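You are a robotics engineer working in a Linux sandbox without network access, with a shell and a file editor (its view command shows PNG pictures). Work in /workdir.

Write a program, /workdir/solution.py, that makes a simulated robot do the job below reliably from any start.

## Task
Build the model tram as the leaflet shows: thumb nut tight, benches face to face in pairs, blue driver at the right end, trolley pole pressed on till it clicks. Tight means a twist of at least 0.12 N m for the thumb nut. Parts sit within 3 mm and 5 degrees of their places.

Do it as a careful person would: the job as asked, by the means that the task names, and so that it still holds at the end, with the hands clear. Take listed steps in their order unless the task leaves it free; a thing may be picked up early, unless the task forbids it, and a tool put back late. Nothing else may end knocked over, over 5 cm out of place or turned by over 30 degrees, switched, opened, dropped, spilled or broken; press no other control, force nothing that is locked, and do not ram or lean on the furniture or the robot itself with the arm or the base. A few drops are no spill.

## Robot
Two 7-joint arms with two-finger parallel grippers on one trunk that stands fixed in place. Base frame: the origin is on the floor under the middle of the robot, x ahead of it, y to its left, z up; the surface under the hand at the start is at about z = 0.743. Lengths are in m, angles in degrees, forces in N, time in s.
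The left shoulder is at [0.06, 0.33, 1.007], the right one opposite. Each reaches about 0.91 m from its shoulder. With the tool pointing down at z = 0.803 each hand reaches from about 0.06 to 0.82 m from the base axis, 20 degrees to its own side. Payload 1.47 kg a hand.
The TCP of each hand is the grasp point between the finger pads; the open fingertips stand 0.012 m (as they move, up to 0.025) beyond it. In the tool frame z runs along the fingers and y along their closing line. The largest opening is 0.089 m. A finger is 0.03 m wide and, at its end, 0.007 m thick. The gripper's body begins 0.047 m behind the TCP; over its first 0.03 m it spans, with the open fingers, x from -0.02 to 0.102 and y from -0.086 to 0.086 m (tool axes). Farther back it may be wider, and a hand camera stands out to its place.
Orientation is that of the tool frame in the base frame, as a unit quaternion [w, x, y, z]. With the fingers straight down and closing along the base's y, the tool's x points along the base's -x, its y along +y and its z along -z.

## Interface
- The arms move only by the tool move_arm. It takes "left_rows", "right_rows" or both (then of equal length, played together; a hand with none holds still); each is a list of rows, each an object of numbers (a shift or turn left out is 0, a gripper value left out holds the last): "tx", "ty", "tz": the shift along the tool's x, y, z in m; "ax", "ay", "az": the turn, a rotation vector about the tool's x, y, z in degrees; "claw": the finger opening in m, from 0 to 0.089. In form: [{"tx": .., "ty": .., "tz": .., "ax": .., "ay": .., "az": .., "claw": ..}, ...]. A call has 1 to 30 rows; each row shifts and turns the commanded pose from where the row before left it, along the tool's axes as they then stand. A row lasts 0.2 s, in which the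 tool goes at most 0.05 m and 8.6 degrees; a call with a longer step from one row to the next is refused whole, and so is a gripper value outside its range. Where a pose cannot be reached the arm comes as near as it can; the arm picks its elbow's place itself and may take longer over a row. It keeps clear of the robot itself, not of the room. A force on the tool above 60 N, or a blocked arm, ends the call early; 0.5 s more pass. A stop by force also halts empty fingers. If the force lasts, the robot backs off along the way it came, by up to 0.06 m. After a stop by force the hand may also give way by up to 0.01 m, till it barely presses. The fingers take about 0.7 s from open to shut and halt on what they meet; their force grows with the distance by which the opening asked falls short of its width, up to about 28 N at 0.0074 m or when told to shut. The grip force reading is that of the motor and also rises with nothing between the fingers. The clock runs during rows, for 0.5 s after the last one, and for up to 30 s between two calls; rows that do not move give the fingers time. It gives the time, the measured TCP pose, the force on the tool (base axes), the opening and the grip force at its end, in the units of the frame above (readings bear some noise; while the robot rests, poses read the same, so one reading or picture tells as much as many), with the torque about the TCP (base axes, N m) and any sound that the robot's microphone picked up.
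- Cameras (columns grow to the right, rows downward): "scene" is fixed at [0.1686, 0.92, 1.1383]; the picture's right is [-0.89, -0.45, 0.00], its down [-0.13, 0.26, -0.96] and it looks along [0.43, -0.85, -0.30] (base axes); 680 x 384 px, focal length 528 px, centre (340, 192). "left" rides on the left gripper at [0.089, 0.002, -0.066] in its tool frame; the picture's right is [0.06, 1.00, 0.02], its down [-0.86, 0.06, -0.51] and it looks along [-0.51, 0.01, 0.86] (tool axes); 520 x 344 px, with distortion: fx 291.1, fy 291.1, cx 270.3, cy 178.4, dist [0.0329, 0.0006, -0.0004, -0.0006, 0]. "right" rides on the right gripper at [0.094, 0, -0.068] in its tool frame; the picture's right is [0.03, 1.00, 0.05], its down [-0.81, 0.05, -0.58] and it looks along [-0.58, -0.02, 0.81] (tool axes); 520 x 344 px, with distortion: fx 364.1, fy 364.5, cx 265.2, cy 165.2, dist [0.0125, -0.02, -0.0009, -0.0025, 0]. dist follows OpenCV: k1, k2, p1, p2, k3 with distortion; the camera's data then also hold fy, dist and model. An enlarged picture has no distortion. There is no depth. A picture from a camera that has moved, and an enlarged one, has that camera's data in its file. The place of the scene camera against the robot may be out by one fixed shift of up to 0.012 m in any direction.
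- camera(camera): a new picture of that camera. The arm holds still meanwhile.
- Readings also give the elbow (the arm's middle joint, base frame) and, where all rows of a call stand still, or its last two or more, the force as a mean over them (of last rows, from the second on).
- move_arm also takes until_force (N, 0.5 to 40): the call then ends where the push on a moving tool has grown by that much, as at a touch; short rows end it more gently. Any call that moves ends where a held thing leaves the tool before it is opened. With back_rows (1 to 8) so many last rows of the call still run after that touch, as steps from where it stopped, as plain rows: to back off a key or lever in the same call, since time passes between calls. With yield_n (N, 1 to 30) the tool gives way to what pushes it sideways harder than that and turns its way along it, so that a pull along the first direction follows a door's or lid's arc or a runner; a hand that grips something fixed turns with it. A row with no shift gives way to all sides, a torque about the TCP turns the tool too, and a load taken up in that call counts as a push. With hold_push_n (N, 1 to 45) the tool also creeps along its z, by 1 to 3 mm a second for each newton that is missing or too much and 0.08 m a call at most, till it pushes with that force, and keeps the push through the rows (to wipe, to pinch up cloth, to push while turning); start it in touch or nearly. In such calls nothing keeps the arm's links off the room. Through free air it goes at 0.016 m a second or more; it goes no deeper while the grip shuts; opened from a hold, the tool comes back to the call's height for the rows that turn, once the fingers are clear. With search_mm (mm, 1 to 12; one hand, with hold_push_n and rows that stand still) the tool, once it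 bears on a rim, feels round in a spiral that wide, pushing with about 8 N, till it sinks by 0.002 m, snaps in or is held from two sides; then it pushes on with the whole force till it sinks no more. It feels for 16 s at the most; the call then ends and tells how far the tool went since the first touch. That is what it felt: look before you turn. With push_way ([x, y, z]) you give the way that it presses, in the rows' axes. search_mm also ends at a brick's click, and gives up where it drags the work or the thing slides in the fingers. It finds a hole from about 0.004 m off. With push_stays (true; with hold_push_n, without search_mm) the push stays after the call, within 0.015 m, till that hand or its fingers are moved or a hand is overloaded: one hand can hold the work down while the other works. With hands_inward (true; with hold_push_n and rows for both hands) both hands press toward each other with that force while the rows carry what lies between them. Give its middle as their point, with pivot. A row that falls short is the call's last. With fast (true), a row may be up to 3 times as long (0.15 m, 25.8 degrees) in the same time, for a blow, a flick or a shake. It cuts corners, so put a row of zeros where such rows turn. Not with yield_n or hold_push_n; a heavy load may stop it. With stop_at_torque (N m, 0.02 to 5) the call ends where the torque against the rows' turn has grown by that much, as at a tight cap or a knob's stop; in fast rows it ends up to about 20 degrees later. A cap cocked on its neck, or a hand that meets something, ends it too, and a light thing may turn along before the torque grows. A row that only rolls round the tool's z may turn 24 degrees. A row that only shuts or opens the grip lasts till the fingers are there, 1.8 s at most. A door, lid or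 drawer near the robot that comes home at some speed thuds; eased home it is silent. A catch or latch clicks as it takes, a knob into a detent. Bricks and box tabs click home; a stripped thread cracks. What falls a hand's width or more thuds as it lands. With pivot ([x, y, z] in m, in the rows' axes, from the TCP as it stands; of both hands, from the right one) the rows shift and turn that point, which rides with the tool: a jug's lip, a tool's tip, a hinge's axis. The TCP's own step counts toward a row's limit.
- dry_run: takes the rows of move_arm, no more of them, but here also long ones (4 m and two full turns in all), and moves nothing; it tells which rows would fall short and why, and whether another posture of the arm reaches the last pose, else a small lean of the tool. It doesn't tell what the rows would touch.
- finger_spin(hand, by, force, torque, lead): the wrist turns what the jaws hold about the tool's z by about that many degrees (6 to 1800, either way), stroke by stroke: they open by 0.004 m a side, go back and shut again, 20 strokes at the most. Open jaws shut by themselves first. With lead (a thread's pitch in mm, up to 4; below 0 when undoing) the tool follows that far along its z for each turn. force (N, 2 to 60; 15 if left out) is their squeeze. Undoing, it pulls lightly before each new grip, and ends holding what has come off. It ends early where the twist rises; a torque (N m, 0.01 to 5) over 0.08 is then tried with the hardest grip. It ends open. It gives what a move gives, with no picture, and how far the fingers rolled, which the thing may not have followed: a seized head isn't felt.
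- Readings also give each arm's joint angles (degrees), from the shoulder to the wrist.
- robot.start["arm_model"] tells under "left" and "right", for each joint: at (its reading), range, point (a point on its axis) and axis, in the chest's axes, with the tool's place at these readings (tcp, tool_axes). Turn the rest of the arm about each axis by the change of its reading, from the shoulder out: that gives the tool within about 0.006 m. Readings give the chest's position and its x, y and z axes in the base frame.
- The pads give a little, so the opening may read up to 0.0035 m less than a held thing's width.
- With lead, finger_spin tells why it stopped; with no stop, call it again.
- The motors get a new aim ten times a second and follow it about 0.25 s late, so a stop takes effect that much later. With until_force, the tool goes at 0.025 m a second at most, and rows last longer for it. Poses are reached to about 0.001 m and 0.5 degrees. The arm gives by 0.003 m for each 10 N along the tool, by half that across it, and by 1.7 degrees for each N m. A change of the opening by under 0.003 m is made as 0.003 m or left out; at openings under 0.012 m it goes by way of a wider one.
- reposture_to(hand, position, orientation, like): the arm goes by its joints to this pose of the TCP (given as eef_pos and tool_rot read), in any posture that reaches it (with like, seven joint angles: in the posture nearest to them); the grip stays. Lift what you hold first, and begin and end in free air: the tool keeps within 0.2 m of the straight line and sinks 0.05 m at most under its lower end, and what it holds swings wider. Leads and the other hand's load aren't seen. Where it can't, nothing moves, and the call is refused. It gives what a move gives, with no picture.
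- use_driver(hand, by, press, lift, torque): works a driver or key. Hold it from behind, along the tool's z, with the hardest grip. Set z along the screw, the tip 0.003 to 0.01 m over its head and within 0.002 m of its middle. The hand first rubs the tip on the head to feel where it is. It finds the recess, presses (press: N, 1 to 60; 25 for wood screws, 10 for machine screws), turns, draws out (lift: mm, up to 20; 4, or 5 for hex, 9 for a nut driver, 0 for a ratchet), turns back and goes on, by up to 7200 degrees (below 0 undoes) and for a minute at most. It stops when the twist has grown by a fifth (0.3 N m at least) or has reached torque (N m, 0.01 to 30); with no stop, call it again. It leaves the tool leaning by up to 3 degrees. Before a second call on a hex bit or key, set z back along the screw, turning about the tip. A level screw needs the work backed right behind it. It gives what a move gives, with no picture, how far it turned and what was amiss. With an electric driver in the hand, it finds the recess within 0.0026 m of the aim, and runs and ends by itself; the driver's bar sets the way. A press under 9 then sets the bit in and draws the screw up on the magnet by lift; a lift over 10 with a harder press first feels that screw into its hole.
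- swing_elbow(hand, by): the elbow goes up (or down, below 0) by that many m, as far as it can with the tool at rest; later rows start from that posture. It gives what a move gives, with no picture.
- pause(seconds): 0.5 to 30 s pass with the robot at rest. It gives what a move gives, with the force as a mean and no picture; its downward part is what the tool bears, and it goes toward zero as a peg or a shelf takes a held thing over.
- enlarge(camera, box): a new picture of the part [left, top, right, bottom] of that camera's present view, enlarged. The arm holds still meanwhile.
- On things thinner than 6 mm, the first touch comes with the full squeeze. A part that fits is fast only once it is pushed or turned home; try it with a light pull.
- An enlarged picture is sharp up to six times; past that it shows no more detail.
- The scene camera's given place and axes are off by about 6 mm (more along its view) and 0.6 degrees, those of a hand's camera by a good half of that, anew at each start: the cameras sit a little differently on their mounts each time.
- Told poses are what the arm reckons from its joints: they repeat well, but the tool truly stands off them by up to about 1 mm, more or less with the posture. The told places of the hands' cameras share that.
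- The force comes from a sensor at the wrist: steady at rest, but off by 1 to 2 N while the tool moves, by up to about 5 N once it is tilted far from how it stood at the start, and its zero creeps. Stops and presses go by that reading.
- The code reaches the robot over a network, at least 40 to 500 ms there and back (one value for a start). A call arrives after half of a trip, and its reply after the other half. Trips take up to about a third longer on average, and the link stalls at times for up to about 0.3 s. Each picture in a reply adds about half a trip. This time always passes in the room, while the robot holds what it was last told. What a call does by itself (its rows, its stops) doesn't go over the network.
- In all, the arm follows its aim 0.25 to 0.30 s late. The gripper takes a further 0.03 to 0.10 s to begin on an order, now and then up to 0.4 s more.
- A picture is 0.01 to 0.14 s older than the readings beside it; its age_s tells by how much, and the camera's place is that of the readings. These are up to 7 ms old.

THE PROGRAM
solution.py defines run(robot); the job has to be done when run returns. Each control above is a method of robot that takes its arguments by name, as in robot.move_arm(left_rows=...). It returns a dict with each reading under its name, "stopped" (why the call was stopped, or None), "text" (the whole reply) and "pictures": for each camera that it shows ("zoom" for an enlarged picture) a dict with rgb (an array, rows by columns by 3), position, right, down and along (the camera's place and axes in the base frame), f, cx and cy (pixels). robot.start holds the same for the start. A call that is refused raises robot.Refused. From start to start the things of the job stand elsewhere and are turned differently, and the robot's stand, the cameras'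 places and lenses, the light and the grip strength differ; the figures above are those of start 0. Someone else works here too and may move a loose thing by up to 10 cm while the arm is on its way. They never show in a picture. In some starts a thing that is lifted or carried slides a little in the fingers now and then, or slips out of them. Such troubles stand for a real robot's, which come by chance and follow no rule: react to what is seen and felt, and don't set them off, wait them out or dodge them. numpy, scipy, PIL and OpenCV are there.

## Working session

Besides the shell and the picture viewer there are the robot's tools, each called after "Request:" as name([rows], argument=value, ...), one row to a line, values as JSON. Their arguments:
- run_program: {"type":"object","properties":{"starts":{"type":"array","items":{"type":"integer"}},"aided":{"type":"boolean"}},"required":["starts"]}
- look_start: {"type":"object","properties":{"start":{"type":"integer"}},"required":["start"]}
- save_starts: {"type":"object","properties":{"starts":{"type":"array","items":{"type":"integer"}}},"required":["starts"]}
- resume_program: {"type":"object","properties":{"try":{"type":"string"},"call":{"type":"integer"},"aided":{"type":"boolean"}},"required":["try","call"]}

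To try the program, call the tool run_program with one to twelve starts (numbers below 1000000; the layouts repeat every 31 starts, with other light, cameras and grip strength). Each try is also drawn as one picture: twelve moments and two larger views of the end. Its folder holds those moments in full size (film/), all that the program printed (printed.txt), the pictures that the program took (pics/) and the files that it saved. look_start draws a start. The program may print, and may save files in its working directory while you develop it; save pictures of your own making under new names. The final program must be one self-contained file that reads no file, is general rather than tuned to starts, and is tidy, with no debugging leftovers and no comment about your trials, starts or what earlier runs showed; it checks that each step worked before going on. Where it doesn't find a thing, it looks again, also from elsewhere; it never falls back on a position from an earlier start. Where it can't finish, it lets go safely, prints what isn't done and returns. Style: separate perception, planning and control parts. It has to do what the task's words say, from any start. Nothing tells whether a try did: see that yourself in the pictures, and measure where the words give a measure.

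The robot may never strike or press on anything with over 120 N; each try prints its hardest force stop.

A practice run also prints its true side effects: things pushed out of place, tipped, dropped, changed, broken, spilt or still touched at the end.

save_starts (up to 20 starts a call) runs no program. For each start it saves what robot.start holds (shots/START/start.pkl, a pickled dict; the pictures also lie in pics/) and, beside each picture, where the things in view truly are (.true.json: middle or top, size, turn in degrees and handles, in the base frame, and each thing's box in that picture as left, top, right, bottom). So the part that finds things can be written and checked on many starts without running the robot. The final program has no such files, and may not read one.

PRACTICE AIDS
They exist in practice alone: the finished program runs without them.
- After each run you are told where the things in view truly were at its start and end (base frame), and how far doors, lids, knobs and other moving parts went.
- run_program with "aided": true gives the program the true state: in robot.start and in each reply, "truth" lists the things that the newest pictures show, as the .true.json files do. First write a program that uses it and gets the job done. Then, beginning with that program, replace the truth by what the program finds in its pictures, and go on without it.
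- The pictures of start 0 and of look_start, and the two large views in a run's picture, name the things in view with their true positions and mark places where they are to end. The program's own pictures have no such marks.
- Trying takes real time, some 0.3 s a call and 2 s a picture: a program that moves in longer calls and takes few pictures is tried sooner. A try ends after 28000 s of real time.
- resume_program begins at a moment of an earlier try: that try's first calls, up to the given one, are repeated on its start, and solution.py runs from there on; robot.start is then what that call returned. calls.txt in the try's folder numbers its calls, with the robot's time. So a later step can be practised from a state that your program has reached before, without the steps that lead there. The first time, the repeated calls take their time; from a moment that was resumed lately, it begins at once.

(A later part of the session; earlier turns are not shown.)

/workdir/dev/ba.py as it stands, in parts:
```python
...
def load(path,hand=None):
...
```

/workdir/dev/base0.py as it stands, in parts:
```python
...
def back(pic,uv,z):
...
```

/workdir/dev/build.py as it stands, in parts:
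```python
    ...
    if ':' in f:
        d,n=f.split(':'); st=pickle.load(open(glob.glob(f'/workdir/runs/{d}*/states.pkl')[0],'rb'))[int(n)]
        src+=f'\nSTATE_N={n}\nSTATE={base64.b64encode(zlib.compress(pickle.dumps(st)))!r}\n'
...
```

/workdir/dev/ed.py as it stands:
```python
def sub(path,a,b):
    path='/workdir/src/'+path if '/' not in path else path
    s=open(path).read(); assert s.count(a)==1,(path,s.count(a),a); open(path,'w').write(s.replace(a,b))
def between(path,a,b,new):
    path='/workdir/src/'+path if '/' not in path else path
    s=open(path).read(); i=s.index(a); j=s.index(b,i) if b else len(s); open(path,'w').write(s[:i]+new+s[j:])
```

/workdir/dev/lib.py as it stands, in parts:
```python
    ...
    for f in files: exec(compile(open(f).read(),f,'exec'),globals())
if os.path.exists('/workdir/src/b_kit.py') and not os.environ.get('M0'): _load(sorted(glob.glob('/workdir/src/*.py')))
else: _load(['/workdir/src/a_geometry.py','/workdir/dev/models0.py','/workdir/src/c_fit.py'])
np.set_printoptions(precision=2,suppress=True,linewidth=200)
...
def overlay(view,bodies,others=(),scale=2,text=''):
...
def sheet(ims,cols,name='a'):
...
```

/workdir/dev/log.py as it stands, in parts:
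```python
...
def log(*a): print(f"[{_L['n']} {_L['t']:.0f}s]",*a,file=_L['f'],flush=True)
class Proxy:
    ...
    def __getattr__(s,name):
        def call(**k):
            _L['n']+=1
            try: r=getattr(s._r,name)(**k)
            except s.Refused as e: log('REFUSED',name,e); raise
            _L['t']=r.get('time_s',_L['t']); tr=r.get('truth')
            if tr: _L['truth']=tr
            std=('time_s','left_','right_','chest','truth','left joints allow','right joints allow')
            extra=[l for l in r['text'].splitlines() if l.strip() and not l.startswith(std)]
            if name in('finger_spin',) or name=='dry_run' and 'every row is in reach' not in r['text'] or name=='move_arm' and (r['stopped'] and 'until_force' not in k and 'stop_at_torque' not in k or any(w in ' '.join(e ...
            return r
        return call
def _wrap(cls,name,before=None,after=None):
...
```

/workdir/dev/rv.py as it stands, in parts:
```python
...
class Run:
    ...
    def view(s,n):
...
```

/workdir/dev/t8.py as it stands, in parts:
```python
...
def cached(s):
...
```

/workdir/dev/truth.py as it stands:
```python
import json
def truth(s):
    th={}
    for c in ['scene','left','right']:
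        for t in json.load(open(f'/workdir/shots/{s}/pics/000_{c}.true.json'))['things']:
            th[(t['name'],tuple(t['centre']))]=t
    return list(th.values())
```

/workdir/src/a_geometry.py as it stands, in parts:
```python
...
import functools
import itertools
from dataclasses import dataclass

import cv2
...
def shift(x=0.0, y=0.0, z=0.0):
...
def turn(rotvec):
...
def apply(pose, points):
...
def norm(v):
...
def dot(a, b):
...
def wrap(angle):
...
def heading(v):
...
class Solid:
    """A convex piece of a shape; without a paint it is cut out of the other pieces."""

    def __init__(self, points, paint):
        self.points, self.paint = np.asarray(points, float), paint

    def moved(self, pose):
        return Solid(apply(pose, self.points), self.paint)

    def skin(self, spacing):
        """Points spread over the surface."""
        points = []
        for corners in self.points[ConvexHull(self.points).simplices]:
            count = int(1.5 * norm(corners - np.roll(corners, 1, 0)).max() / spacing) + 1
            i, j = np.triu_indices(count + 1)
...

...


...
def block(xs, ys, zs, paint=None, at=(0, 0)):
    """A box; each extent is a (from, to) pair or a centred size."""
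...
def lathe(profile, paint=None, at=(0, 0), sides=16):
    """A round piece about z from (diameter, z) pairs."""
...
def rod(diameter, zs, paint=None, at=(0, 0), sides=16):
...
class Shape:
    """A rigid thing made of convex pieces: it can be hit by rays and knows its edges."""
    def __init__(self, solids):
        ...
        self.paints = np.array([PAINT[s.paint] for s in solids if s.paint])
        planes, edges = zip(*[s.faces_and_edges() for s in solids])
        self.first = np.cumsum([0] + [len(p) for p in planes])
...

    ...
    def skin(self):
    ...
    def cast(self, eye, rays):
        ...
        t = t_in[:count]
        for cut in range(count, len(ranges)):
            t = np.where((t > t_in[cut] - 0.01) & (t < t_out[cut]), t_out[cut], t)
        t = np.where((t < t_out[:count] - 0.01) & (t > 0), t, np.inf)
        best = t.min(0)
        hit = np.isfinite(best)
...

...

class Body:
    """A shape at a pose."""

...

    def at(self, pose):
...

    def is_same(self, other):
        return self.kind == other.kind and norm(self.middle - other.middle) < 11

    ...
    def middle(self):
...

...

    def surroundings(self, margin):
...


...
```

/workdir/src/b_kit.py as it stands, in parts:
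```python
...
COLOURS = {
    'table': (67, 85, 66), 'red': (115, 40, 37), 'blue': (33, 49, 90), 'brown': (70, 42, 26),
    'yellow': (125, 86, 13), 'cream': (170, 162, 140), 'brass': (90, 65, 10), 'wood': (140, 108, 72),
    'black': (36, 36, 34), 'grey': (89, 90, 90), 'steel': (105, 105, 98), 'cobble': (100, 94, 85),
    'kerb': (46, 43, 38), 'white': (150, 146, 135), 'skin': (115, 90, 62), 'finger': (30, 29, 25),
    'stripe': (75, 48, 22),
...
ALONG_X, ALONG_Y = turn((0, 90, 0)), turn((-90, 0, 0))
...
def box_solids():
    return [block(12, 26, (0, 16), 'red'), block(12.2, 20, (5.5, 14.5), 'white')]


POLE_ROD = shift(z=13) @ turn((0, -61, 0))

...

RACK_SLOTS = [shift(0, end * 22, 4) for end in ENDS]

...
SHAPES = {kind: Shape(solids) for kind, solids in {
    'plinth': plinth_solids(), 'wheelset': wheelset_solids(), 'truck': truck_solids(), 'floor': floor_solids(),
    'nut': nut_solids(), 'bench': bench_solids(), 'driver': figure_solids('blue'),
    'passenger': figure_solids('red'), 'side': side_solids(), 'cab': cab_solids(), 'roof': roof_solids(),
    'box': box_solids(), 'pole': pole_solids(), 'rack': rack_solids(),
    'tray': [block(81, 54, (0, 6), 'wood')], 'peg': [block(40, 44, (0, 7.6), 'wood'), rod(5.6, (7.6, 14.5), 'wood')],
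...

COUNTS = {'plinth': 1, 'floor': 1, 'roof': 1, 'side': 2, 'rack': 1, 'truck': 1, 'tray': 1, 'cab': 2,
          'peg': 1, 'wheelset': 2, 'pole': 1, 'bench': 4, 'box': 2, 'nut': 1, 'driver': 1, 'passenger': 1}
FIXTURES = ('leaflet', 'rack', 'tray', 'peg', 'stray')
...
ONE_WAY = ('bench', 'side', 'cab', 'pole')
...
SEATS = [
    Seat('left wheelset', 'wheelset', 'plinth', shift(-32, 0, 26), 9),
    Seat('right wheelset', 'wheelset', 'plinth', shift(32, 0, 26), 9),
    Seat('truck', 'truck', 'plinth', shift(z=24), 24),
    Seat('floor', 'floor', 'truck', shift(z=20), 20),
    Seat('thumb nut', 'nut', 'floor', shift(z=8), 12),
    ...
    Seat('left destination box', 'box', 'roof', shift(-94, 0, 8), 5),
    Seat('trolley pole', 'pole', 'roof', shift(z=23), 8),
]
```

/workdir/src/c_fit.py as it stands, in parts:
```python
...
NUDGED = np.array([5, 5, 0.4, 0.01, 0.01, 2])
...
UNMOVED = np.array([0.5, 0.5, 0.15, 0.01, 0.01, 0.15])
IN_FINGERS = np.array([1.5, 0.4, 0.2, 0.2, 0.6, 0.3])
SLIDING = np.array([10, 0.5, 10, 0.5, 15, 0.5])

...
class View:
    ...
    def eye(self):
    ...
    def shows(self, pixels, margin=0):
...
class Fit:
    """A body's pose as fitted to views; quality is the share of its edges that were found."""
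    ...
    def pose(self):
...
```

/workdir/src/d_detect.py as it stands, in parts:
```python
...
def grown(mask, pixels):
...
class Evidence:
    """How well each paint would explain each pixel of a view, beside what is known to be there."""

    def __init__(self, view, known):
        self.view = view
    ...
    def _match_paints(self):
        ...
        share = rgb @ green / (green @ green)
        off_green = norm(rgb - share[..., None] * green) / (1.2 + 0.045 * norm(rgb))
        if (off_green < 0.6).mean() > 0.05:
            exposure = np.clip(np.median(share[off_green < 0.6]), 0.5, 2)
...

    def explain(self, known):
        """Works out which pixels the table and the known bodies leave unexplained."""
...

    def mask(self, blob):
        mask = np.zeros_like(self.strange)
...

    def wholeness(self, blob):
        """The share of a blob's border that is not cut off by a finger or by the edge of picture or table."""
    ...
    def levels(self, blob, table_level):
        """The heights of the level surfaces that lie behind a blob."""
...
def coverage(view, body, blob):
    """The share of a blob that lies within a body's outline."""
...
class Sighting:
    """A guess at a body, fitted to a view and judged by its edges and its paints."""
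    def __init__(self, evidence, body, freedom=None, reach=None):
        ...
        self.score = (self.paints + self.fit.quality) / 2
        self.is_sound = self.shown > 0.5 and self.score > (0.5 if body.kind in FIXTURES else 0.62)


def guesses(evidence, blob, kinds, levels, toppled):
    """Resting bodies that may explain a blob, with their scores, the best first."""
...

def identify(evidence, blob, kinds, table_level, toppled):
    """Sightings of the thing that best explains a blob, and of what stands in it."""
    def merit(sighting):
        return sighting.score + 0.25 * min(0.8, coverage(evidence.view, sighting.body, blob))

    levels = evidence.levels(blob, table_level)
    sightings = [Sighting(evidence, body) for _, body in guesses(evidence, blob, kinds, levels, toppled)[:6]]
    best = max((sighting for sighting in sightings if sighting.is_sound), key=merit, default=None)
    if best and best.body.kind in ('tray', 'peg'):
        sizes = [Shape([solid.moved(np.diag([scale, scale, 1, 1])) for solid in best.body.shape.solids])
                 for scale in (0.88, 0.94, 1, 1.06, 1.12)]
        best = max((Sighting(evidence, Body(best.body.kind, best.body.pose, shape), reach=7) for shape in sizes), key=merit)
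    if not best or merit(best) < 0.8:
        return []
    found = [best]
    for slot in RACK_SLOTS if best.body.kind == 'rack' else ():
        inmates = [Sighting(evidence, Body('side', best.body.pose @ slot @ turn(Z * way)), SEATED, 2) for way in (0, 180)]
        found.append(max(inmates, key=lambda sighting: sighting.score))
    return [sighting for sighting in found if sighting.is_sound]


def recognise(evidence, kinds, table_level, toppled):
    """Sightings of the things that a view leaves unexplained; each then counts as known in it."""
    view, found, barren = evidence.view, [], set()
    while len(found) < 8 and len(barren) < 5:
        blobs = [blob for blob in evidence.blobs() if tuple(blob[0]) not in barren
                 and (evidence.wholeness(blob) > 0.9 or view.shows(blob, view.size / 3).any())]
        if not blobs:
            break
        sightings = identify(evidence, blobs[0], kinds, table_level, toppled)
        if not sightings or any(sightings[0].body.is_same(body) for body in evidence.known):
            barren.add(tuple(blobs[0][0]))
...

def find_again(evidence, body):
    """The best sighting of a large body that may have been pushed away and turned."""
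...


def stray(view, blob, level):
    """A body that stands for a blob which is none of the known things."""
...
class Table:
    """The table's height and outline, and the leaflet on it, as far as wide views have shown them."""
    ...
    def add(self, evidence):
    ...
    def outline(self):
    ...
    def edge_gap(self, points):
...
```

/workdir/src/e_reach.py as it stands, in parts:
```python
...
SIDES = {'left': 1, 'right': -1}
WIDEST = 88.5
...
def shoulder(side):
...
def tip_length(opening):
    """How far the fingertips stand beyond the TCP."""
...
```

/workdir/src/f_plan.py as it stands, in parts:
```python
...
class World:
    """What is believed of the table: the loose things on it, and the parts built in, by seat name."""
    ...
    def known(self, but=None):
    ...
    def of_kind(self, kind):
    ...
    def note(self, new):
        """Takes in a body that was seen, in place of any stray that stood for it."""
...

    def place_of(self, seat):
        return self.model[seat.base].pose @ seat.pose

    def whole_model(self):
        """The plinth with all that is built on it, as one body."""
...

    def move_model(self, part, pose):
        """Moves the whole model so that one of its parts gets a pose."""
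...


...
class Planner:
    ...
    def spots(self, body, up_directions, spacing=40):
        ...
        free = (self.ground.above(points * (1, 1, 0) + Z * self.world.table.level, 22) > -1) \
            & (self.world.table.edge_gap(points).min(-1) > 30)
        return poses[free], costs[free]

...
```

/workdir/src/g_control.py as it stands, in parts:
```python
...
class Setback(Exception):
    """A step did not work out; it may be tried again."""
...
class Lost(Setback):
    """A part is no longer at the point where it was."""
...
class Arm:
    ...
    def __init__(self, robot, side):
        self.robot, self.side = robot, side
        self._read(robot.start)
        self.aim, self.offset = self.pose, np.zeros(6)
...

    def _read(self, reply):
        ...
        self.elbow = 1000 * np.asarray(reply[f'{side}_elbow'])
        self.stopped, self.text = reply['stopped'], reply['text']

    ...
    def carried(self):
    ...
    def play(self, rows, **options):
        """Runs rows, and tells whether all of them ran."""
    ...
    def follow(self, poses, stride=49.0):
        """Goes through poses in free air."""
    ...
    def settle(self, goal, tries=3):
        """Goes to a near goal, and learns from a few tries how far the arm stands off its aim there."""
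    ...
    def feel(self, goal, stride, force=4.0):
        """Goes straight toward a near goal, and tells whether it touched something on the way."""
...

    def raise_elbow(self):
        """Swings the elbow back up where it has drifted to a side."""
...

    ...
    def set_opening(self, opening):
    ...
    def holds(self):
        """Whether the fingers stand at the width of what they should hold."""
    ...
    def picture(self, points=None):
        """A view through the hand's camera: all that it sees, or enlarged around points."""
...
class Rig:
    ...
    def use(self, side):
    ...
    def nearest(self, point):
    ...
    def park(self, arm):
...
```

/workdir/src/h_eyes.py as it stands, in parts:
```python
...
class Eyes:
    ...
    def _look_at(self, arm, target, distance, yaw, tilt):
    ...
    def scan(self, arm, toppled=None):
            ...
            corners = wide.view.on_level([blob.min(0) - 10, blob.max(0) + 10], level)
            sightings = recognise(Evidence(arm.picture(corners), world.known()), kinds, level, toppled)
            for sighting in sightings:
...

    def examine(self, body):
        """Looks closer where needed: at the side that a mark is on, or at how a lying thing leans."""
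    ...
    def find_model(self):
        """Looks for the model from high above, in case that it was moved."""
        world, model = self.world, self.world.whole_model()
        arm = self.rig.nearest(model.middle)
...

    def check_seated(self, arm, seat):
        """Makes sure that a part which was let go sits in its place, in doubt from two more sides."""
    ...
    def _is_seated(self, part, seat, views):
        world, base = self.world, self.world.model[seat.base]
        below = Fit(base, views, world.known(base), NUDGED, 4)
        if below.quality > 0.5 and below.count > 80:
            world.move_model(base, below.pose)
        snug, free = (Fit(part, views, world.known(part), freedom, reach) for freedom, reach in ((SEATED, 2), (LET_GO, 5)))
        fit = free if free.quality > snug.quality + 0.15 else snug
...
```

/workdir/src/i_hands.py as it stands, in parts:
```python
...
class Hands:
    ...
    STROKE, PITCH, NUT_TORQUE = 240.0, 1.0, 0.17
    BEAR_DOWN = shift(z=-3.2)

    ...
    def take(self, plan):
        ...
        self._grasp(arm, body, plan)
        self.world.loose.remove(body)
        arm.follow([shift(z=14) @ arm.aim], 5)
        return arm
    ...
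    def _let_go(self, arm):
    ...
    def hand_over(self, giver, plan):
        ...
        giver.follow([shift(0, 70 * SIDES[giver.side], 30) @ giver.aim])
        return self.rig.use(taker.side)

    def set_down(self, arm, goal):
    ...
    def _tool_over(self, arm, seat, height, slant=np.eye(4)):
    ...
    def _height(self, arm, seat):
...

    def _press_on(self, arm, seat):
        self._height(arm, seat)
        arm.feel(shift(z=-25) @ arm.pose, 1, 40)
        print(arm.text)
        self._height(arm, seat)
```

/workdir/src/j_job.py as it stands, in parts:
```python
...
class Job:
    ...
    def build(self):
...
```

View /workdir/dev/v/a.png

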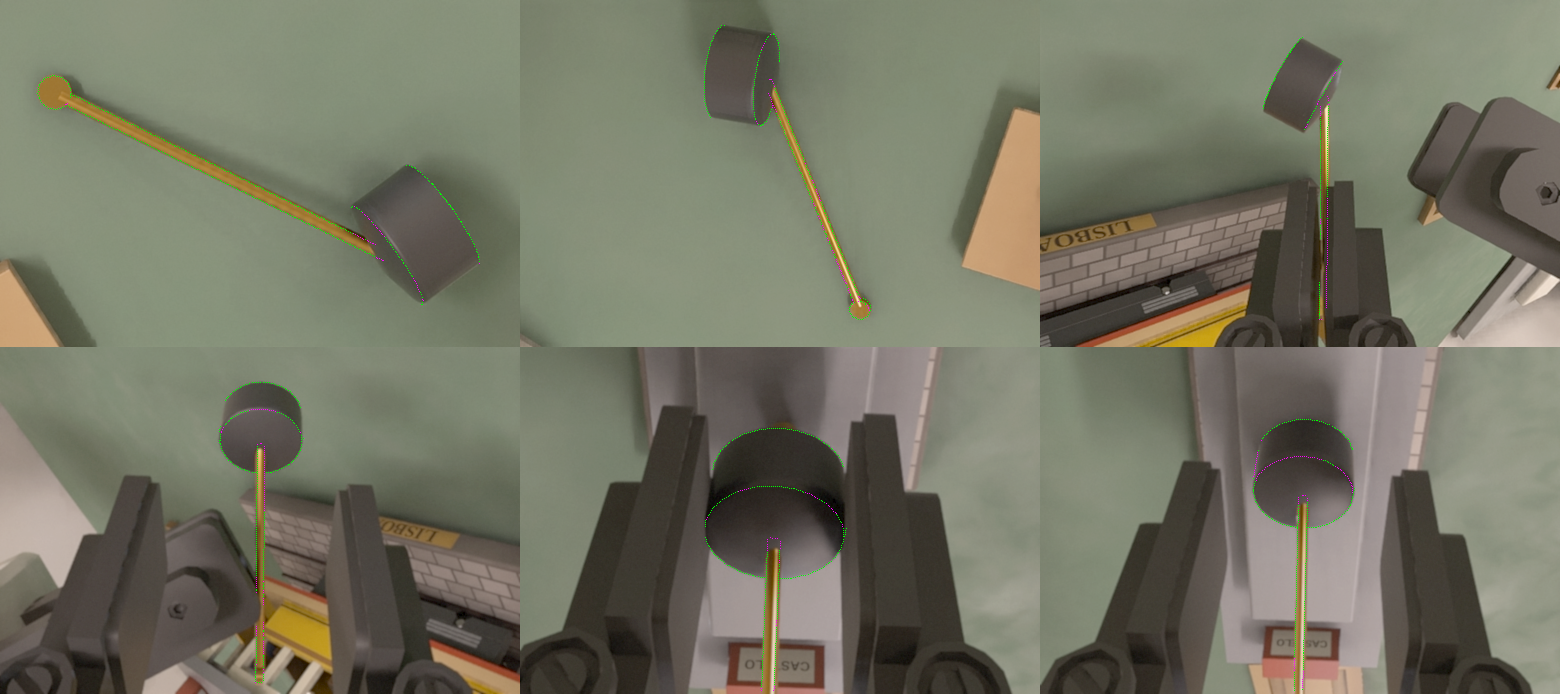

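```bash
cd /workdir && python3 - <<'E'
import glob,json,collections
S=collections.defaultdict(lambda: collections.defaultdict(set))
for f in glob.glob('shots/*/pics/*.true.json')+glob.glob('shots/*/*.true.json'):
    d=json.load(open(f)); d=d if isinstance(d,list) else d.get('things',d)
    for t in d:
        S[t['name']][tuple(round(1000*x) for x in t['size'])].add(int(f.split('/')[1]))
for k,v in S.items(): print(k,{s:(len(n) if len(n)>3 else sorted(n)) for s,n in sorted(v.items())} if len(v)<16 else list(v)[:8])
E
cd dev; RAW=1 K=0.75 python3 rv.py 025_start3 80-88
```

```text
cobbled plinth {(260, 110, 64): 39}
wheelset {(22, 52, 22): 39}
tram truck {(108, 50, 26): 39}
tram floor {(220, 58, 8): 39}
tram bench {(16, 24, 29): 39}
driver figure {(12, 12, 39): 39}
passenger figure {(12, 12, 39): 39}
tram side {(132, 10, 56): 39}
tram cab {(22, 48, 56): 39}
tram roof {(224, 56, 31): 39}
```

View /workdir/dev/v/a.png

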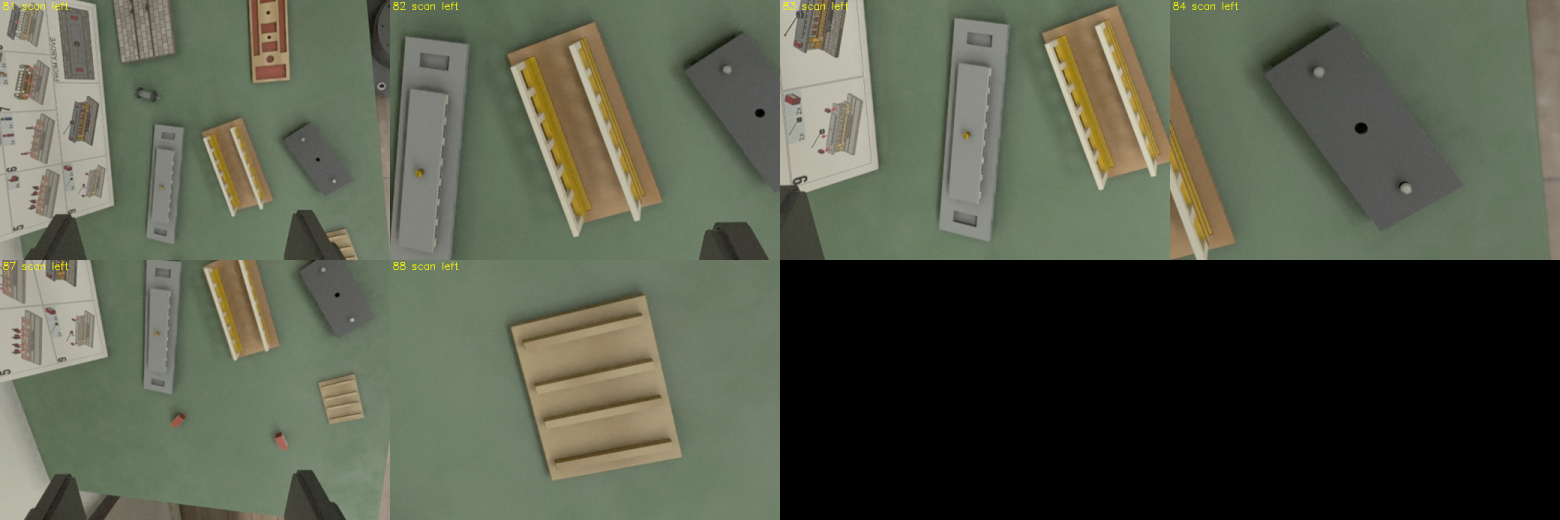

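```bash
cd /workdir/dev && cat t8.py && python3 - <<'E'
from rv import *
for r in ('025_start3','025_start7'):
    R=Run(r); seen={}
    for n,d in R.meta.items():
        for t in d['truth']:
            if any(w in t['name'] for w in ('holder','rest','peg','side','nut','pole','box')) and n<130: seen.setdefault((t['name'],tuple(t['centre'])),t)
    for t in seen.values(): print(r,t['name'],t['centre'],t['size'],t.get('turn'))
E
```

```text
from t5 import *
import os
def cached(s):
    p=f'/tmp/cal{s}.pkl'
    V=load_views(f'/workdir/runs/{RUNS[s]}_start{s}/views.pkl'); B=true_bodies(s)
    if not os.path.exists(p):
        V2,_,z=calibrated(s); pickle.dump(([v.pose for v in V2],z),open(p,'wb'))
    P,z=pickle.load(open(p,'rb'))
    for v,q in zip(V,P): v.pose=q
    for h in SIDES:
        g=[v for v in V if v.side==h][0].green
        for v in V:
            if v.side==h: v.green=g
    return V,B,z
if __name__=='__main__':
    ims=[]
    for s in map(int,sys.argv[1:]):
        V,B,z=cached(s)
        for v in V:
            if v.tag=='wide':
                ev=Evidence(v,[]); im=overlay(v,[],scale=1)
                for b in ev.blobs():
                    c,_=cv2.findContours(ev.mask(b).astype('u1'),cv2.RETR_LIST,cv2.CHAIN_APPROX_NONE); cv2.drawContours(im,c,-1,(255,0,255) if ev.wholeness(b)>.8 else (255,255,0),1)
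                ims.append(im)
    sheet(ims,3)
025_start3 tram side [0.519, 0.35, 0.764] [0.132, 0.01, 0.056] None
025_start3 tram side [0.56, 0.366, 0.764] [0.132, 0.01, 0.056] None
025_start7 tram side [0.52, 0.32, 0.78] [0.132, 0.01, 0.056] None
025_start7 tram side [0.562, 0.334, 0.78] [0.132, 0.01, 0.056] None
```

```bash
cd /workdir/dev && python3 - <<'E'
from ed import *
sub('a_geometry.py','''    """A convex piece of a shape; without a paint it is cut out of the other pieces."""

    def __init__(self, points, paint):
        self.points, self.paint = np.asarray(points, float), paint

    def moved(self, pose):
        return Solid(apply(pose, self.points), self.paint)
''','''    """A convex piece of a shape; without a paint it is cut out of the other pieces of its group."""

    def __init__(self, points, paint, group=0):
        self.points, self.paint, self.group = np.asarray(points, float), paint, group

    def moved(self, pose, group=0):
        return Solid(apply(pose, self.points), self.paint, group)
''')
sub('a_geometry.py','''        for cut in range(count, len(ranges)):
            t = np.where((t > t_in[cut] - 0.01) & (t < t_out[cut]), t_out[cut], t)
''','''        for cut in range(count, len(ranges)):
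            akin = self.groups[:count, None] == self.groups[cut]
            t = np.where(akin & (t > t_in[cut] - 0.01) & (t < t_out[cut]), t_out[cut], t)
''')
sub('a_geometry.py','''        planes, edges = zip(''','''        self.groups = np.array([s.group for s in solids])
        planes, edges = zip(''')
sub('a_geometry.py','''class Body:
''','''class Assembly(Shape):
    """The shape of several bodies that move as one."""

    def __init__(self, members):
        super().__init__([solid.moved(body.pose, k) for k, body in enumerate(members) for solid in body.shape.solids])
        self.members = members


class Body:
''')
between('b_kit.py','POLE_ROD =','RACK_SLOTS =','''POLE_ROD = shift(z=13.25) @ turn((0, -61.2, 0))


def pole_solids():
    return [lathe([(24, 0.1), (24, 11.3), (23.2, 13), (5, 15)], 'black', sides=24),
            rod(2.1, (3, 69.1), 'brass', sides=12).moved(POLE_ROD),
            rod(5.9, 2.2, 'brass', sides=12).moved(POLE_ROD @ shift(z=69.1) @ ALONG_Y)]


''')
sub('b_kit.py',"block(12, 26, (0, 16), 'red'), block(12.2, 20, (5.5, 14.5), 'white')","block(11.9, 25.8, (0, 16.2), 'red'), block(12.1, 20.2, (5.4, 14.5), 'white')")
sub('b_kit.py',"shift(z=23), 8)","shift(z=22.6), 8.4)")
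sub('b_kit.py','''COUNTS = {'plinth': 1, 'floor': 1, 'roof': 1, 'side': 2, 'rack': 1,''','''
def stocked_rack(*ways):
    """The rack with a side in each slot for which a turn is given."""
    sides = [Body('side', slot @ turn(Z * way)) for slot, way in zip(RACK_SLOTS, ways) if way is not None]
    return Assembly([Body('rack', np.eye(4)), *sides])


def scaled(shape, scale):
    return Shape([solid.moved(np.diag([scale, scale, 1, 1])) for solid in shape.solids])


SHAPES['full rack'] = stocked_rack(0, 180)
VARIANTS = {
    'full rack': [stocked_rack(*ways) for ways in itertools.product((0, 180), repeat=2)],
    'rack': [stocked_rack(*ways) for ways in itertools.product((0, 180, None), repeat=2) if None in ways],
    **{kind: [scaled(SHAPES[kind], scale) for scale in (0.88, 0.94, 1, 1.06, 1.12)] for kind in ('tray', 'peg')},
}
COUNTS = {'plinth': 1, 'floor': 1, 'roof': 1, 'side': 2, 'rack': 1, 'full rack': 1,''')
between('d_detect.py','def identify(','def find_again','''def identify(evidence, blob, kinds, table_level, toppled):
    """The bodies that best explain a blob: one thing, or the rack with what stands in it."""
    def merit(sighting):
        return sighting.score + 0.25 * min(0.8, coverage(evidence.view, sighting.body, blob))

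    sightings = []
    for _, guess in guesses(evidence, blob, kinds, evidence.levels(blob, table_level), toppled)[:6]:
        variants = [Sighting(evidence, Body(guess.kind, guess.pose, shape), reach=7) for shape in VARIANTS.get(guess.kind, ())]
        sightings += variants or [Sighting(evidence, guess)]
    best = max((sighting for sighting in sightings if sighting.is_sound), key=merit, default=None)
    return best.body.members() if best and merit(best) > 0.8 else []


def recognise(evidence, kinds, table_level, toppled):
    """The bodies that a view leaves unexplained; each then counts as known in it."""
    found, barren = [], set()
    while len(found) < 8 and len(barren) < 5:
        blobs = [blob for blob in evidence.main_blobs() if tuple(blob[0]) not in barren]
        if not blobs:
            break
        bodies = identify(evidence, blobs[0], kinds, table_level, toppled)
        bodies = [body for body in bodies if not any(body.is_same(other) for other in evidence.known)]
        if not bodies:
            barren.add(tuple(blobs[0][0]))
            continue
        found += bodies
        evidence.explain(evidence.known + bodies)
    return found


''')
sub('d_detect.py','''    def mask(self, blob):''','''    def main_blobs(self):
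        """The blobs that show whole, or in the middle of the picture."""
        return [blob for blob in self.blobs() if self.wholeness(blob) > 0.9 or self.view.shows(blob, self.view.size / 3).any()]

    def sharpness(self, blob):
        """The share of a blob's free border that is a sharp edge; it is small for a shadow."""
        mask, light = self.mask(blob), np.log(cv2.GaussianBlur(self.view.soft, (0, 0), 1) + 10)
        edges = grown(np.hypot(*[norm(slope) for slope in np.gradient(light, axis=(0, 1))]) > 0.085, 3)
        border = grown(mask, 1) & (mask == 0) & ~grown(self.covered, 4)
        return (edges & border).sum() / (border.sum() + 10)

    def mask(self, blob):''')
sub('d_detect.py',"(0.5 if body.kind in FIXTURES else 0.62)","(0.5 if body.kind in VARIANTS else 0.62)")
sub('a_geometry.py','''    def is_same(self, other):''','''    def members(self):
        if isinstance(self.shape, Assembly):
            return [member.at(self.pose @ member.pose) for member in self.shape.members]
        return [self]

    def is_same(self, other):''')
between('h_eyes.py',"            sightings = recognise(","    def examine",'''            close = Evidence(arm.picture(corners), world.known())
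            for body in recognise(close, kinds, level, toppled):
                world.note(body)
            wide.explain(world.known())
            if wide.covered[blob[:, 1], blob[:, 0]].mean() < 0.2 and any(close.sharpness(b) > 0.4 for b in close.main_blobs()):
                world.note(stray(wide.view, blob, level))

''')
E
cat > t17.py <<'E'
# replay of the zoom views of a survey
from rv import *
R=Run(sys.argv[1]); W=None; t=time.time()
for n,d in R.meta.items():
    if d['tag']!='scan':
        if W: break
        continue
    v=R.view(n)
    if not W: W=v.world; W.loose=[]
    if v.f<400: continue
    ev=Evidence(v,W.known()); s0=[round(ev.sharpness(b),2) for b in ev.main_blobs()]
    B=recognise(ev,COUNTS,W.table.level,None)
    for b in B: W.note(b)
    print(n,np.array(s0),[(b.kind,*map(int,b.middle.round())) for b in B],np.array([round(ev.sharpness(b),2) for b in ev.main_blobs()]))
print(round(time.time()-t),'s missing',{k:n-len(W.of_kind(k)) for k,n in COUNTS.items() if n!=len(W.of_kind(k))})
E
python3 t17.py 025_start3
```

```text
73 [0.91 0.92 0.93] [('plinth', 716, 36, 764), ('nut', 582, 36, 738), ('passenger', 534, -45, 751)] []
74 [0.99] [('floor', 488, 105, 736)] []
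75 [0.99] [('peg', 712, -156, 739)] []
76 [0.78] [('bench', 398, -35, 746)] []
77 [0.98] [('wheelset', 706, 232, 743)] []
78 [0.98] [('pole', 605, -100, 739)] []
82 [0.99] [('rack', 539, 358, 736), ('side', 560, 366, 764), ('side', 519, 351, 764)] []
83 [0.99] [('roof', 675, 401, 747)] []
84 [0.6] [('truck', 411, 340, 745)] []
88 [0.94] [('tray', 375, 497, 735)] []
89 [0.98] [('box', 456, 585, 740)] []
90 [0.76] [('box', 648, 571, 740)] []
91 [] [] []
92 [] [] []
99 [0.73] [('cab', 432, -234, 760)] [0.]
100 [0.59 0.  ] [('cab', 500, -253, 760)] [0.]
101 [0.51] [('bench', 399, -141, 746)] [0.02]
102 [0.79 0.  ] [('driver', 448, -168, 751)] [0.]
106 [0.73] [('bench', 441, -289, 746)] [0.51]
107 [0.8] [('bench', 549, -382, 746)] []
108 [0.85] [('wheelset', 603, -322, 743)] []
109 [0.01] [] [0.01]
113 [0.03] [] [0.03]
114 [0.28] [] [0.28]
25 s missing {'full rack': 1}
```

```bash
cd /workdir/dev && python3 - <<'E'
from rv import *
R=Run('025_start3'); ims=[]
for n,m in ((106,107),(114,114),(101,102)):
    v=R.view(n); w=R.view(m).world; ev=Evidence(v,w.known()); im=overlay(v,w.known(),scale=1)
    for b in ev.main_blobs():
        c,_=cv2.findContours(ev.mask(b).astype('u1'),cv2.RETR_LIST,cv2.CHAIN_APPROX_NONE); cv2.drawContours(im,c,-1,(255,255,0),1)
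    ims.append(im)
sheet(ims,3)
E
```

```text
(no output)
```

View /workdir/dev/v/a.png

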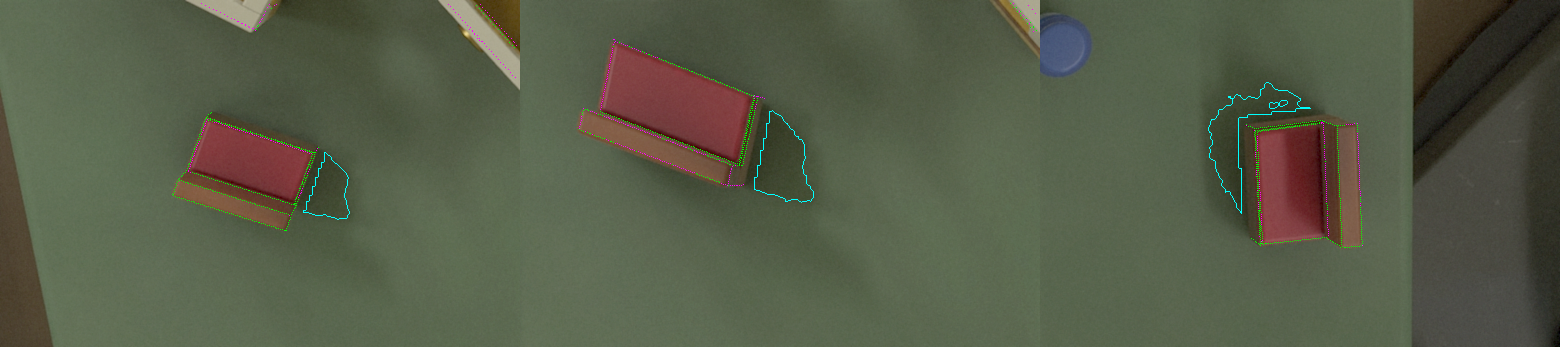

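```bash
cd /workdir/dev && python3 - <<'E'
from rv import *
R=Run('025_start3'); ims=[]
for n,m in ((106,107),(114,114),(101,102),(109,109),(113,113),(84,84),(77,77),(78,78),(108,108)):
    v=R.view(n); w=R.view(m).world; ev=Evidence(v,w.known())
    for b in ev.main_blobs():
        c=v.soft[b[:,1],b[:,0]]*COLOURS['table']/v.green; l=np.log(c+4); g=np.minimum(l[:,1]-l[:,0],l[:,1]-l[:,2]); print(n,np.median(c,0),np.percentile(g,(10,50,90,98)))
E
```

```text
106 [38.89 46.7  30.46] [0.14 0.17 0.21 0.23]
114 [36.65 44.02 28.16] [0.14 0.17 0.21 0.23]
101 [32.96 40.96 26.31] [0.14 0.19 0.22 0.23]
109 [40.28 45.92 29.16] [0.09 0.13 0.16 0.18]
113 [42.51 50.91 32.49] [0.12 0.16 0.19 0.21]
84 [52.12 53.11 56.69] [-0.08 -0.05  0.    0.17]
84 [97.68 72.65 47.94] [-0.37 -0.29  0.05  0.11]
77 [36.89 38.04 37.04] [-0.04  0.01  0.08  0.14]
78 [55.73 56.74 39.78] [-0.3  -0.05  0.08  0.19]
108 [66.32 69.57 70.03] [-0.09 -0.03  0.15  0.2 ]
```

```bash
cd /workdir/dev && python3 - <<'E'
from ed import *
sub('d_detect.py','''        off_green = norm(rgb - share[..., None] * green) / (1.2 + 0.045 * norm(rgb))
''','''        cast_off = rgb - share[..., None] * green
        off_green = norm(cast_off - 0.65 * dot(cast_off, self.WARMER) * self.WARMER) / (1.2 + 0.045 * norm(rgb))
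''')
sub('d_detect.py','''beside what is known to be there."""
''','''beside what is known to be there."""
    WARMER = np.float32([0.6, 0.15, -0.79])
''')
E
python3 t17.py 025_start3 | tail -14;  python3 t17.py 025_start7
cat > t7.py <<'E'
from t8 import *
for s in map(int,sys.argv[1:]):
    V,B,z=cached(s); t=time.time(); T=Table(z); W=World(T)
    for v in V:
        if v.tag=='wide': T.add(Evidence(v,[]))
    T.outline(); out=[]
    for v in V:
        if v.tag!='zoom': continue
        ev=Evidence(v,W.bodies())
        for x in recognise(ev,COUNTS,z,None):
            W.note(x); m=[b for b in B if b.kind==x.kind]
            if m:
                b=min(m,key=lambda b:norm(b.middle-x.middle)); d=norm(b.middle-x.middle); a=wrap(heading(b.pose[:,0])-heading(x.pose[:,0])) if b.kind in ONE_WAY else 0
                if d>2 or abs(a)>3: out.append(f'{x.kind} {d:.1f}/{a:.0f}')
    print(s,round(time.time()-t),'s',', '.join(out),'missing',{k:n-len(W.of_kind(k)) for k,n in COUNTS.items() if n!=len(W.of_kind(k)) and k!='full rack'},flush=True)
E
grep -n RUNS t5.py | head -2; export OMP_NUM_THREADS=1; (python3 t7.py 0 1 2 3 5 > /tmp/a.txt 2>&1 & python3 t7.py 7 8 9 12 13 >/tmp/b.txt 2>&1; wait); cat /tmp/a.txt /tmp/b.txt
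```

```text
90 [0.98] [('box', 648, 571, 740)] []
91 [] [] []
92 [] [] []
99 [0.99] [('cab', 432, -234, 760)] []
100 [0.99] [('cab', 500, -253, 760)] []
101 [0.89] [('bench', 399, -141, 746)] []
102 [0.97] [('driver', 448, -168, 751)] []
106 [0.81] [('bench', 441, -289, 746)] []
107 [0.96] [('bench', 549, -382, 746)] []
108 [0.97] [('wheelset', 603, -322, 743)] []
109 [] [] []
113 [] [] []
114 [] [] []
21 s missing {'full rack': 1}
72 [0.98 0.93] [('plinth', 624, -21, 780), ('box', 758, -73, 757)] []
73 [0.99 0.94] [('floor', 463, -68, 753), ('passenger', 540, -186, 768)] []
74 [0.84] [('truck', 483, 137, 761)] []
75 [0.98] [('bench', 443, 235, 763)] []
76 [0.96] [('pole', 787, -274, 757)] []
80 [0.99] [('rack', 541, 328, 753), ('side', 562, 335, 780), ('side', 520, 322, 780)] []
81 [0.99] [('roof', 770, 347, 764)] []
85 [0.99] [('tray', 406, 369, 752)] []
86 [0.98] [('bench', 445, 515, 763)] []
97 [0.99 0.97] [('peg', 722, -299, 756), ('driver', 662, -269, 768)] []
98 [0.98] [('bench', 480, -342, 763)] []
99 [0.98] [('bench', 600, -266, 763)] []
100 [0.92] [('box', 560, -448, 757)] []
101 [0.94] [('wheelset', 610, -359, 759)] []
105 [0.99 0.92] [('cab', 438, -375, 776), ('nut', 455, -411, 755)] []
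106 [0.99] [('cab', 569, -525, 776)] []
107 [0.88] [('wheelset', 424, -471, 759)] []
20 s missing {'full rack': 1}
9:RUNS={0:'010',1:'010',3:'012',9:'012',13:'012'}
11:    V=load_views(f'/workdir/runs/{RUNS[s]}_start{s}/views.pkl'); B=true_bodies(s); F=[b for b in B if b.kind=='floor'][0]; zs=[]
0 22 s  missing {}
1 22 s  missing {'tray': -1, 'box': 1}
Traceback (most recent call last):
  File "/workdir/dev/t7.py", line 3, in <module>
    V,B,z=cached(s); t=time.time(); T=Table(z); W=World(T)
          ~~~~~~^^^
  File "/workdir/dev/t8.py", line 5, in cached
    V=load_views(f'/workdir/runs/{RUNS[s]}_start{s}/views.pkl'); B=true_bodies(s)
                                  ~~~~^^^
KeyError: 2
Traceback (most recent call last):
  File "/workdir/dev/t7.py", line 3, in <module>
    V,B,z=cached(s); t=time.time(); T=Table(z); W=World(T)
          ~~~~~~^^^
  File "/workdir/dev/t8.py", line 5, in cached
    V=load_views(f'/workdir/runs/{RUNS[s]}_start{s}/views.pkl'); B=true_bodies(s)
                                  ~~~~^^^
KeyError: 7
```

```bash
cd /workdir/dev && python3 - <<'E'
from ed import *
sub('/workdir/dev/build.py',"st=pickle.load(open(glob.glob(f'/workdir/runs/{d}*/states.pkl')[0],'rb'))[int(n)]","d=glob.glob(f'/workdir/runs/{d}*')[0]; st={**{v['n']:v['state'] for v in pickle.load(open(d+'/views.pkl','rb'))},**pickle.load(open(d+'/states.pkl','rb'))}[int(n)]")
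between('f_plan.py','    def whole_model(self)','    def move_model','''    def assembly(self, name, whole=False):
        """A part of the model as one body with the parts that sit on it, or with the whole model."""
        base = self.model[name]
        parts = [base, *[self.model[seat.name] for seat in SEATS if seat.name in self.model and (whole or seat.base == name)]]
        return Body(base.kind, base.pose, Assembly([part.at(inv(base.pose) @ part.pose) for part in parts])), \\
            [body for body in self.known() if body not in parts]

''')
sub('f_plan.py','''    def place_of(self, seat):''','''    def forget(self, lost):
        """Drops a body that is not where it was; the rack and the sides in it go together."""
        racks = [rack for rack in self.of_kind('rack') if norm((rack.middle - lost.middle)[:2]) < 30]
        self.loose = [body for body in self.loose if body is not lost
                      and all(norm((rack.middle - body.middle)[:2]) > 30 for rack in racks)]

    def place_of(self, seat):''')
sub('f_plan.py','''            & (self.world.table.edge_gap(points).min(-1) > 30)
''','''            & (self.world.table.edge_gap(points).min(-1) > 30) \\
            & (norm(points - apply(body.pose, body.shape.skin[::3])).max(-1) > 8)
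''')
sub('h_eyes.py','''            self.world.loose.remove(body)
            raise Lost(f'the {body.kind} is not where''','''            self.world.forget(body)
            raise Lost(f'the {body.kind} is not where''')
between('h_eyes.py','        world, model = self.world, self.world.whole_model()','    def check_seated','''        model, others = self.world.assembly('plinth', True)
        arm = self.rig.nearest(model.middle)
        arm.set_opening(WIDEST)
        for around in (0, 50, -50):
            self._look_at(arm, model.middle, 420, heading(model.middle - shoulder(arm.side)) + around, 15)
            sighting = find_again(Evidence(arm.picture(), others), model)
            if sighting.is_sound:
                self.world.move_model(self.world.model['plinth'], sighting.body.pose)
                return
        raise Setback('the model cannot be found')

    def check_load(self, arm, views, freedom=IN_FINGERS):
        """Finds how the held part sits in the fingers; it may have slid."""
        held, others, axes = arm.carried, self.world.known(), arm.pose[:3, :3]
        steady = Fit(held, views, others, freedom, 2, axes)
        slid = Fit(held, views, others, SLIDING, 10, axes)
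        best = slid if slid.quality > steady.quality + 0.08 else steady
        if best.quality < 0.35 or not arm.holds():
            raise Setback(f'the {held.kind} does not sit right in the fingers')
        arm.load.pose = inv(arm.pose) @ best.pose

    def line_up(self, arm, seat, first):
        """Finds, in the same pictures, the held part and what it goes on."""
        (base, others), held = self.world.assembly(seat.base), arm.carried
        views = [arm.picture()]
        if held.shape.radius < 50:
            views.append(arm.picture(np.vstack([held.hull, held.at(self.world.place_of(seat)).surroundings(8)])))
        self.check_load(arm, views)
        fit = Fit(base, views, [*others, arm.carried], *((NUDGED, 6) if first else (UNMOVED, 1.5)))
        if fit.quality > 0.55:
            self.world.move_model(self.world.model[seat.base], fit.pose)
        elif first:
            raise Lost('the model is not where it was', 'plinth', base.middle)

''')
sub('h_eyes.py','''        world, base = self.world, self.world.model[seat.base]
        below = Fit(base, views, world.known(base), NUDGED, 4)
        if below.quality > 0.5 and below.count > 80:
            world.move_model(base, below.pose)
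''','''        world = self.world
        base, others = world.assembly(seat.base, but=part)
        below = Fit(base, views, others, NUDGED, 4)
        if below.quality > 0.5 and below.count > 80:
            world.move_model(world.model[seat.base], below.pose)
''')
between('f_plan.py','    def assembly(self','    def move_model','''    def assembly(self, name, whole=False, but=None):
        """A part joined with those that sit on it, or with the whole model; and all other bodies."""
        base = self.model[name]
        names = [name, *[seat.name for seat in SEATS if whole or seat.base == name]]
        parts = [part for key, part in self.model.items() if key in names and part is not but]
        shape = Assembly([part.at(inv(base.pose) @ part.pose) for part in parts])
        return Body(base.kind, base.pose, shape), [body for body in self.known() if body not in parts]

''')
sub('c_fit.py','SLIDING =','HANDED_OVER = np.array([2, 0.4, 2, 1, 1.5, 1.5])\nSLIDING =')
sub('i_hands.py','''        return self.rig.use(taker.side)
''','''        self.rig.park(giver)
        self.eyes.check_load(taker, [taker.picture(taker.carried.surroundings(5))], HANDED_OVER)
        return taker
''')
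sub('g_control.py',"self.stopped, self.text = reply['stopped'], reply['text']","self.stopped = reply['stopped']\n        self.clicked |= bool(re.search('heard:.*(snap|click)', reply['text']))")
sub('g_control.py',"        self.robot, self.side = robot, side\n","        self.robot, self.side, self.clicked = robot, side, False\n")
sub('a_geometry.py','import itertools\n','import itertools\nimport re\n')
sub('g_control.py','''    def raise_elbow(self):''','''    def press(self, force):
        """Pushes along the tool with a force for a while, and draws back."""
        self.play([{}] * 20, hold_push_n=force)
        self.play([{'tz': -0.005}] * 6 + [{}])
        self.aim, self.offset = self.pose, np.zeros(6)

    def raise_elbow(self):''')
between('i_hands.py','    def _press_on(',None,'''    def _press_on(self, arm, seat):
        """Presses on the pole's foot with both fingertips, astride its rod, till it clicks."""
        arm.set_opening(self.ASTRIDE)
        foot = self.world.model[seat.name].pose[:3, 3]
        tool = shift(*foot + Z * (14.5 + tip_length(self.ASTRIDE)) - arm.pose[:3, 3]) @ arm.pose
        arm.settle(shift(z=20) @ tool, 1)
        arm.feel(shift(z=-8) @ tool, 1.5)
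        arm.press(45)
''')
sub('i_hands.py',"    BEAR_DOWN =","    ASTRIDE = 9.0\n    BEAR_DOWN =")
sub('/workdir/dev/log.py',"'ound',","'heard',")
sub('/workdir/dev/log.py',"            return r\n        return call","            if 'hold_push_n' in k: log('   pushed',*[np.array(r[s+q]) for s in SIDES for q in ('_ft_force',)],[round(1000*r[s+'_eef_pos'][2],1) for s in SIDES],extra)\n            return r\n        return call")
E
cat > e3.py <<'E'
def experiment(job):
    w=job.world; seat=SEATS[-1]; arm=job.rig.arms['left']; H=job.hands; E=job.eyes
    E.check_load(arm,[arm.picture(arm.carried.surroundings(5))],HANDED_OVER)
    E.line_up(arm,seat,True)
    arm.settle(H._tool_over(arm,seat,14),1); E.line_up(arm,seat,False)
    for a in [(1.6,0),(0,1.6),(-1.6,0),(0,-1.6),(1,0),(0,1),(-1,0),(0,-1)]:
        arm.settle(H._tool_over(arm,seat,11.5,shift(*a)),2); log('ASIDE',a); H._height(arm,seat)
        arm.feel(H._tool_over(arm,seat,1.5,shift(*a)),1.5,12); H._height(arm,seat)
        arm.follow([shift(z=10)@arm.aim])
    E.line_up(arm,seat,False)
    arm.settle(H._tool_over(arm,seat,11.5),2); arm.feel(H._tool_over(arm,seat,-5),1.5); H._height(arm,seat)
    w.model[seat.name]=Body('pole',w.place_of(seat)); H._let_go(arm); E.check_seated(arm,seat); log('clicked',arm.clicked)
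    H._press_on(arm,seat); log('clicked',arm.clicked,arm.pose[:3,3],arm.opening); arm.set_opening(40); E.check_seated(arm,seat)
E
cd ..; python3 dev/build.py dev/log.py dev/e3.py 029_start7:706
```

```text
2472 lines
```

Request:
resume_program(try="029_start7", call=706, aided=true)

```text
start 7: the program ran to its end; ended at 1391 s after 63 calls; force stops 0; side effects: none; picture: runs/032_start7/film.png
truly, at the start (base frame, m): cobbled plinth middle [0.623, -0.021, 0.78], turned -79.0 degrees; wheelset middle [0.61, -0.36, 0.759], turned 125.0 degrees; wheelset middle [0.425, -0.472, 0.759], turned -81.0 degrees; tram truck middle [0.483, 0.136, 0.761], turned -18.0 degrees; tram floor middle [0.462, -0.069, 0.752], turned 80.0 degrees; tram bench middle [0.442, 0.234, 0.763], turned 89.0 degrees; tram bench middle [0.601, -0.266, 0.763], turned -142.0 degrees; tram bench middle [0.48, -0.342, 0.763], turned 11.0 degrees; tram bench middle [0.445, 0.514, 0.763], turned -92.0 degrees; driver figure middle [0.663, -0.269, 0.768], turned -105.0 degrees; passenger figure middle [0.539, -0.187, 0.768], turned -116.0 degrees; tram side middle [0.52, 0.32, 0.78], turned -72.0 degrees; tram side middle [0.562, 0.334, 0.78], turned 108.0 degrees; tram cab middle [0.439, -0.375, 0.776], turned -61.0 degrees; tram cab middle [0.571, -0.525, 0.776], turned -117.0 degrees; tram roof middle [0.772, 0.347, 0.764], turned 81.0 degrees
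truly, at the end (base frame, m): cobbled plinth middle [0.621, -0.02, 0.78], turned -78.0 degrees; tram floor middle [0.621, -0.021, 0.796], turned 102.0 degrees; passenger figure middle [0.607, 0.052, 0.815], turned -91.0 degrees; tram cab middle [0.602, 0.073, 0.823], turned 101.0 degrees; tram roof middle [0.621, -0.02, 0.861], turned -79.0 degrees; destination box middle [0.602, 0.073, 0.862], turned 101.0 degrees; destination box middle [0.64, -0.112, 0.862], turned 102.0 degrees; trolley pole middle [0.613, 0.005, 0.894], turned -71.0 degrees; tram leaflet middle [0.938, 0.007, 0.874], turned -94.0 degrees; wall holder middle [0.541, 0.327, 0.753], turned -72.0 degrees; pole rest middle [0.722, -0.3, 0.756], turned -80.0 degrees
Traceback (most recent call last):
  File "solution.py", line 2442, in run
    if 'experiment' in globals(): experiment(job)
                                  ~~~~~~~~~~^^^^^
  File "solution.py", line 2468, in experiment
    w.model[seat.name]=Body('pole',w.place_of(seat)); H._let_go(arm); E.check_seated(arm,seat); log('clicked',arm.clicked)
                                                                      ~~~~~~~~~~~~~~^^^^^^^^^^
  File "solution.py", line 2025, in check_seated
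    raise Lost(f'the {seat.name} does not sit in its place', seat.kind, part.middle)
<run_path>.Lost: the trolley pole does not sit in its place
```

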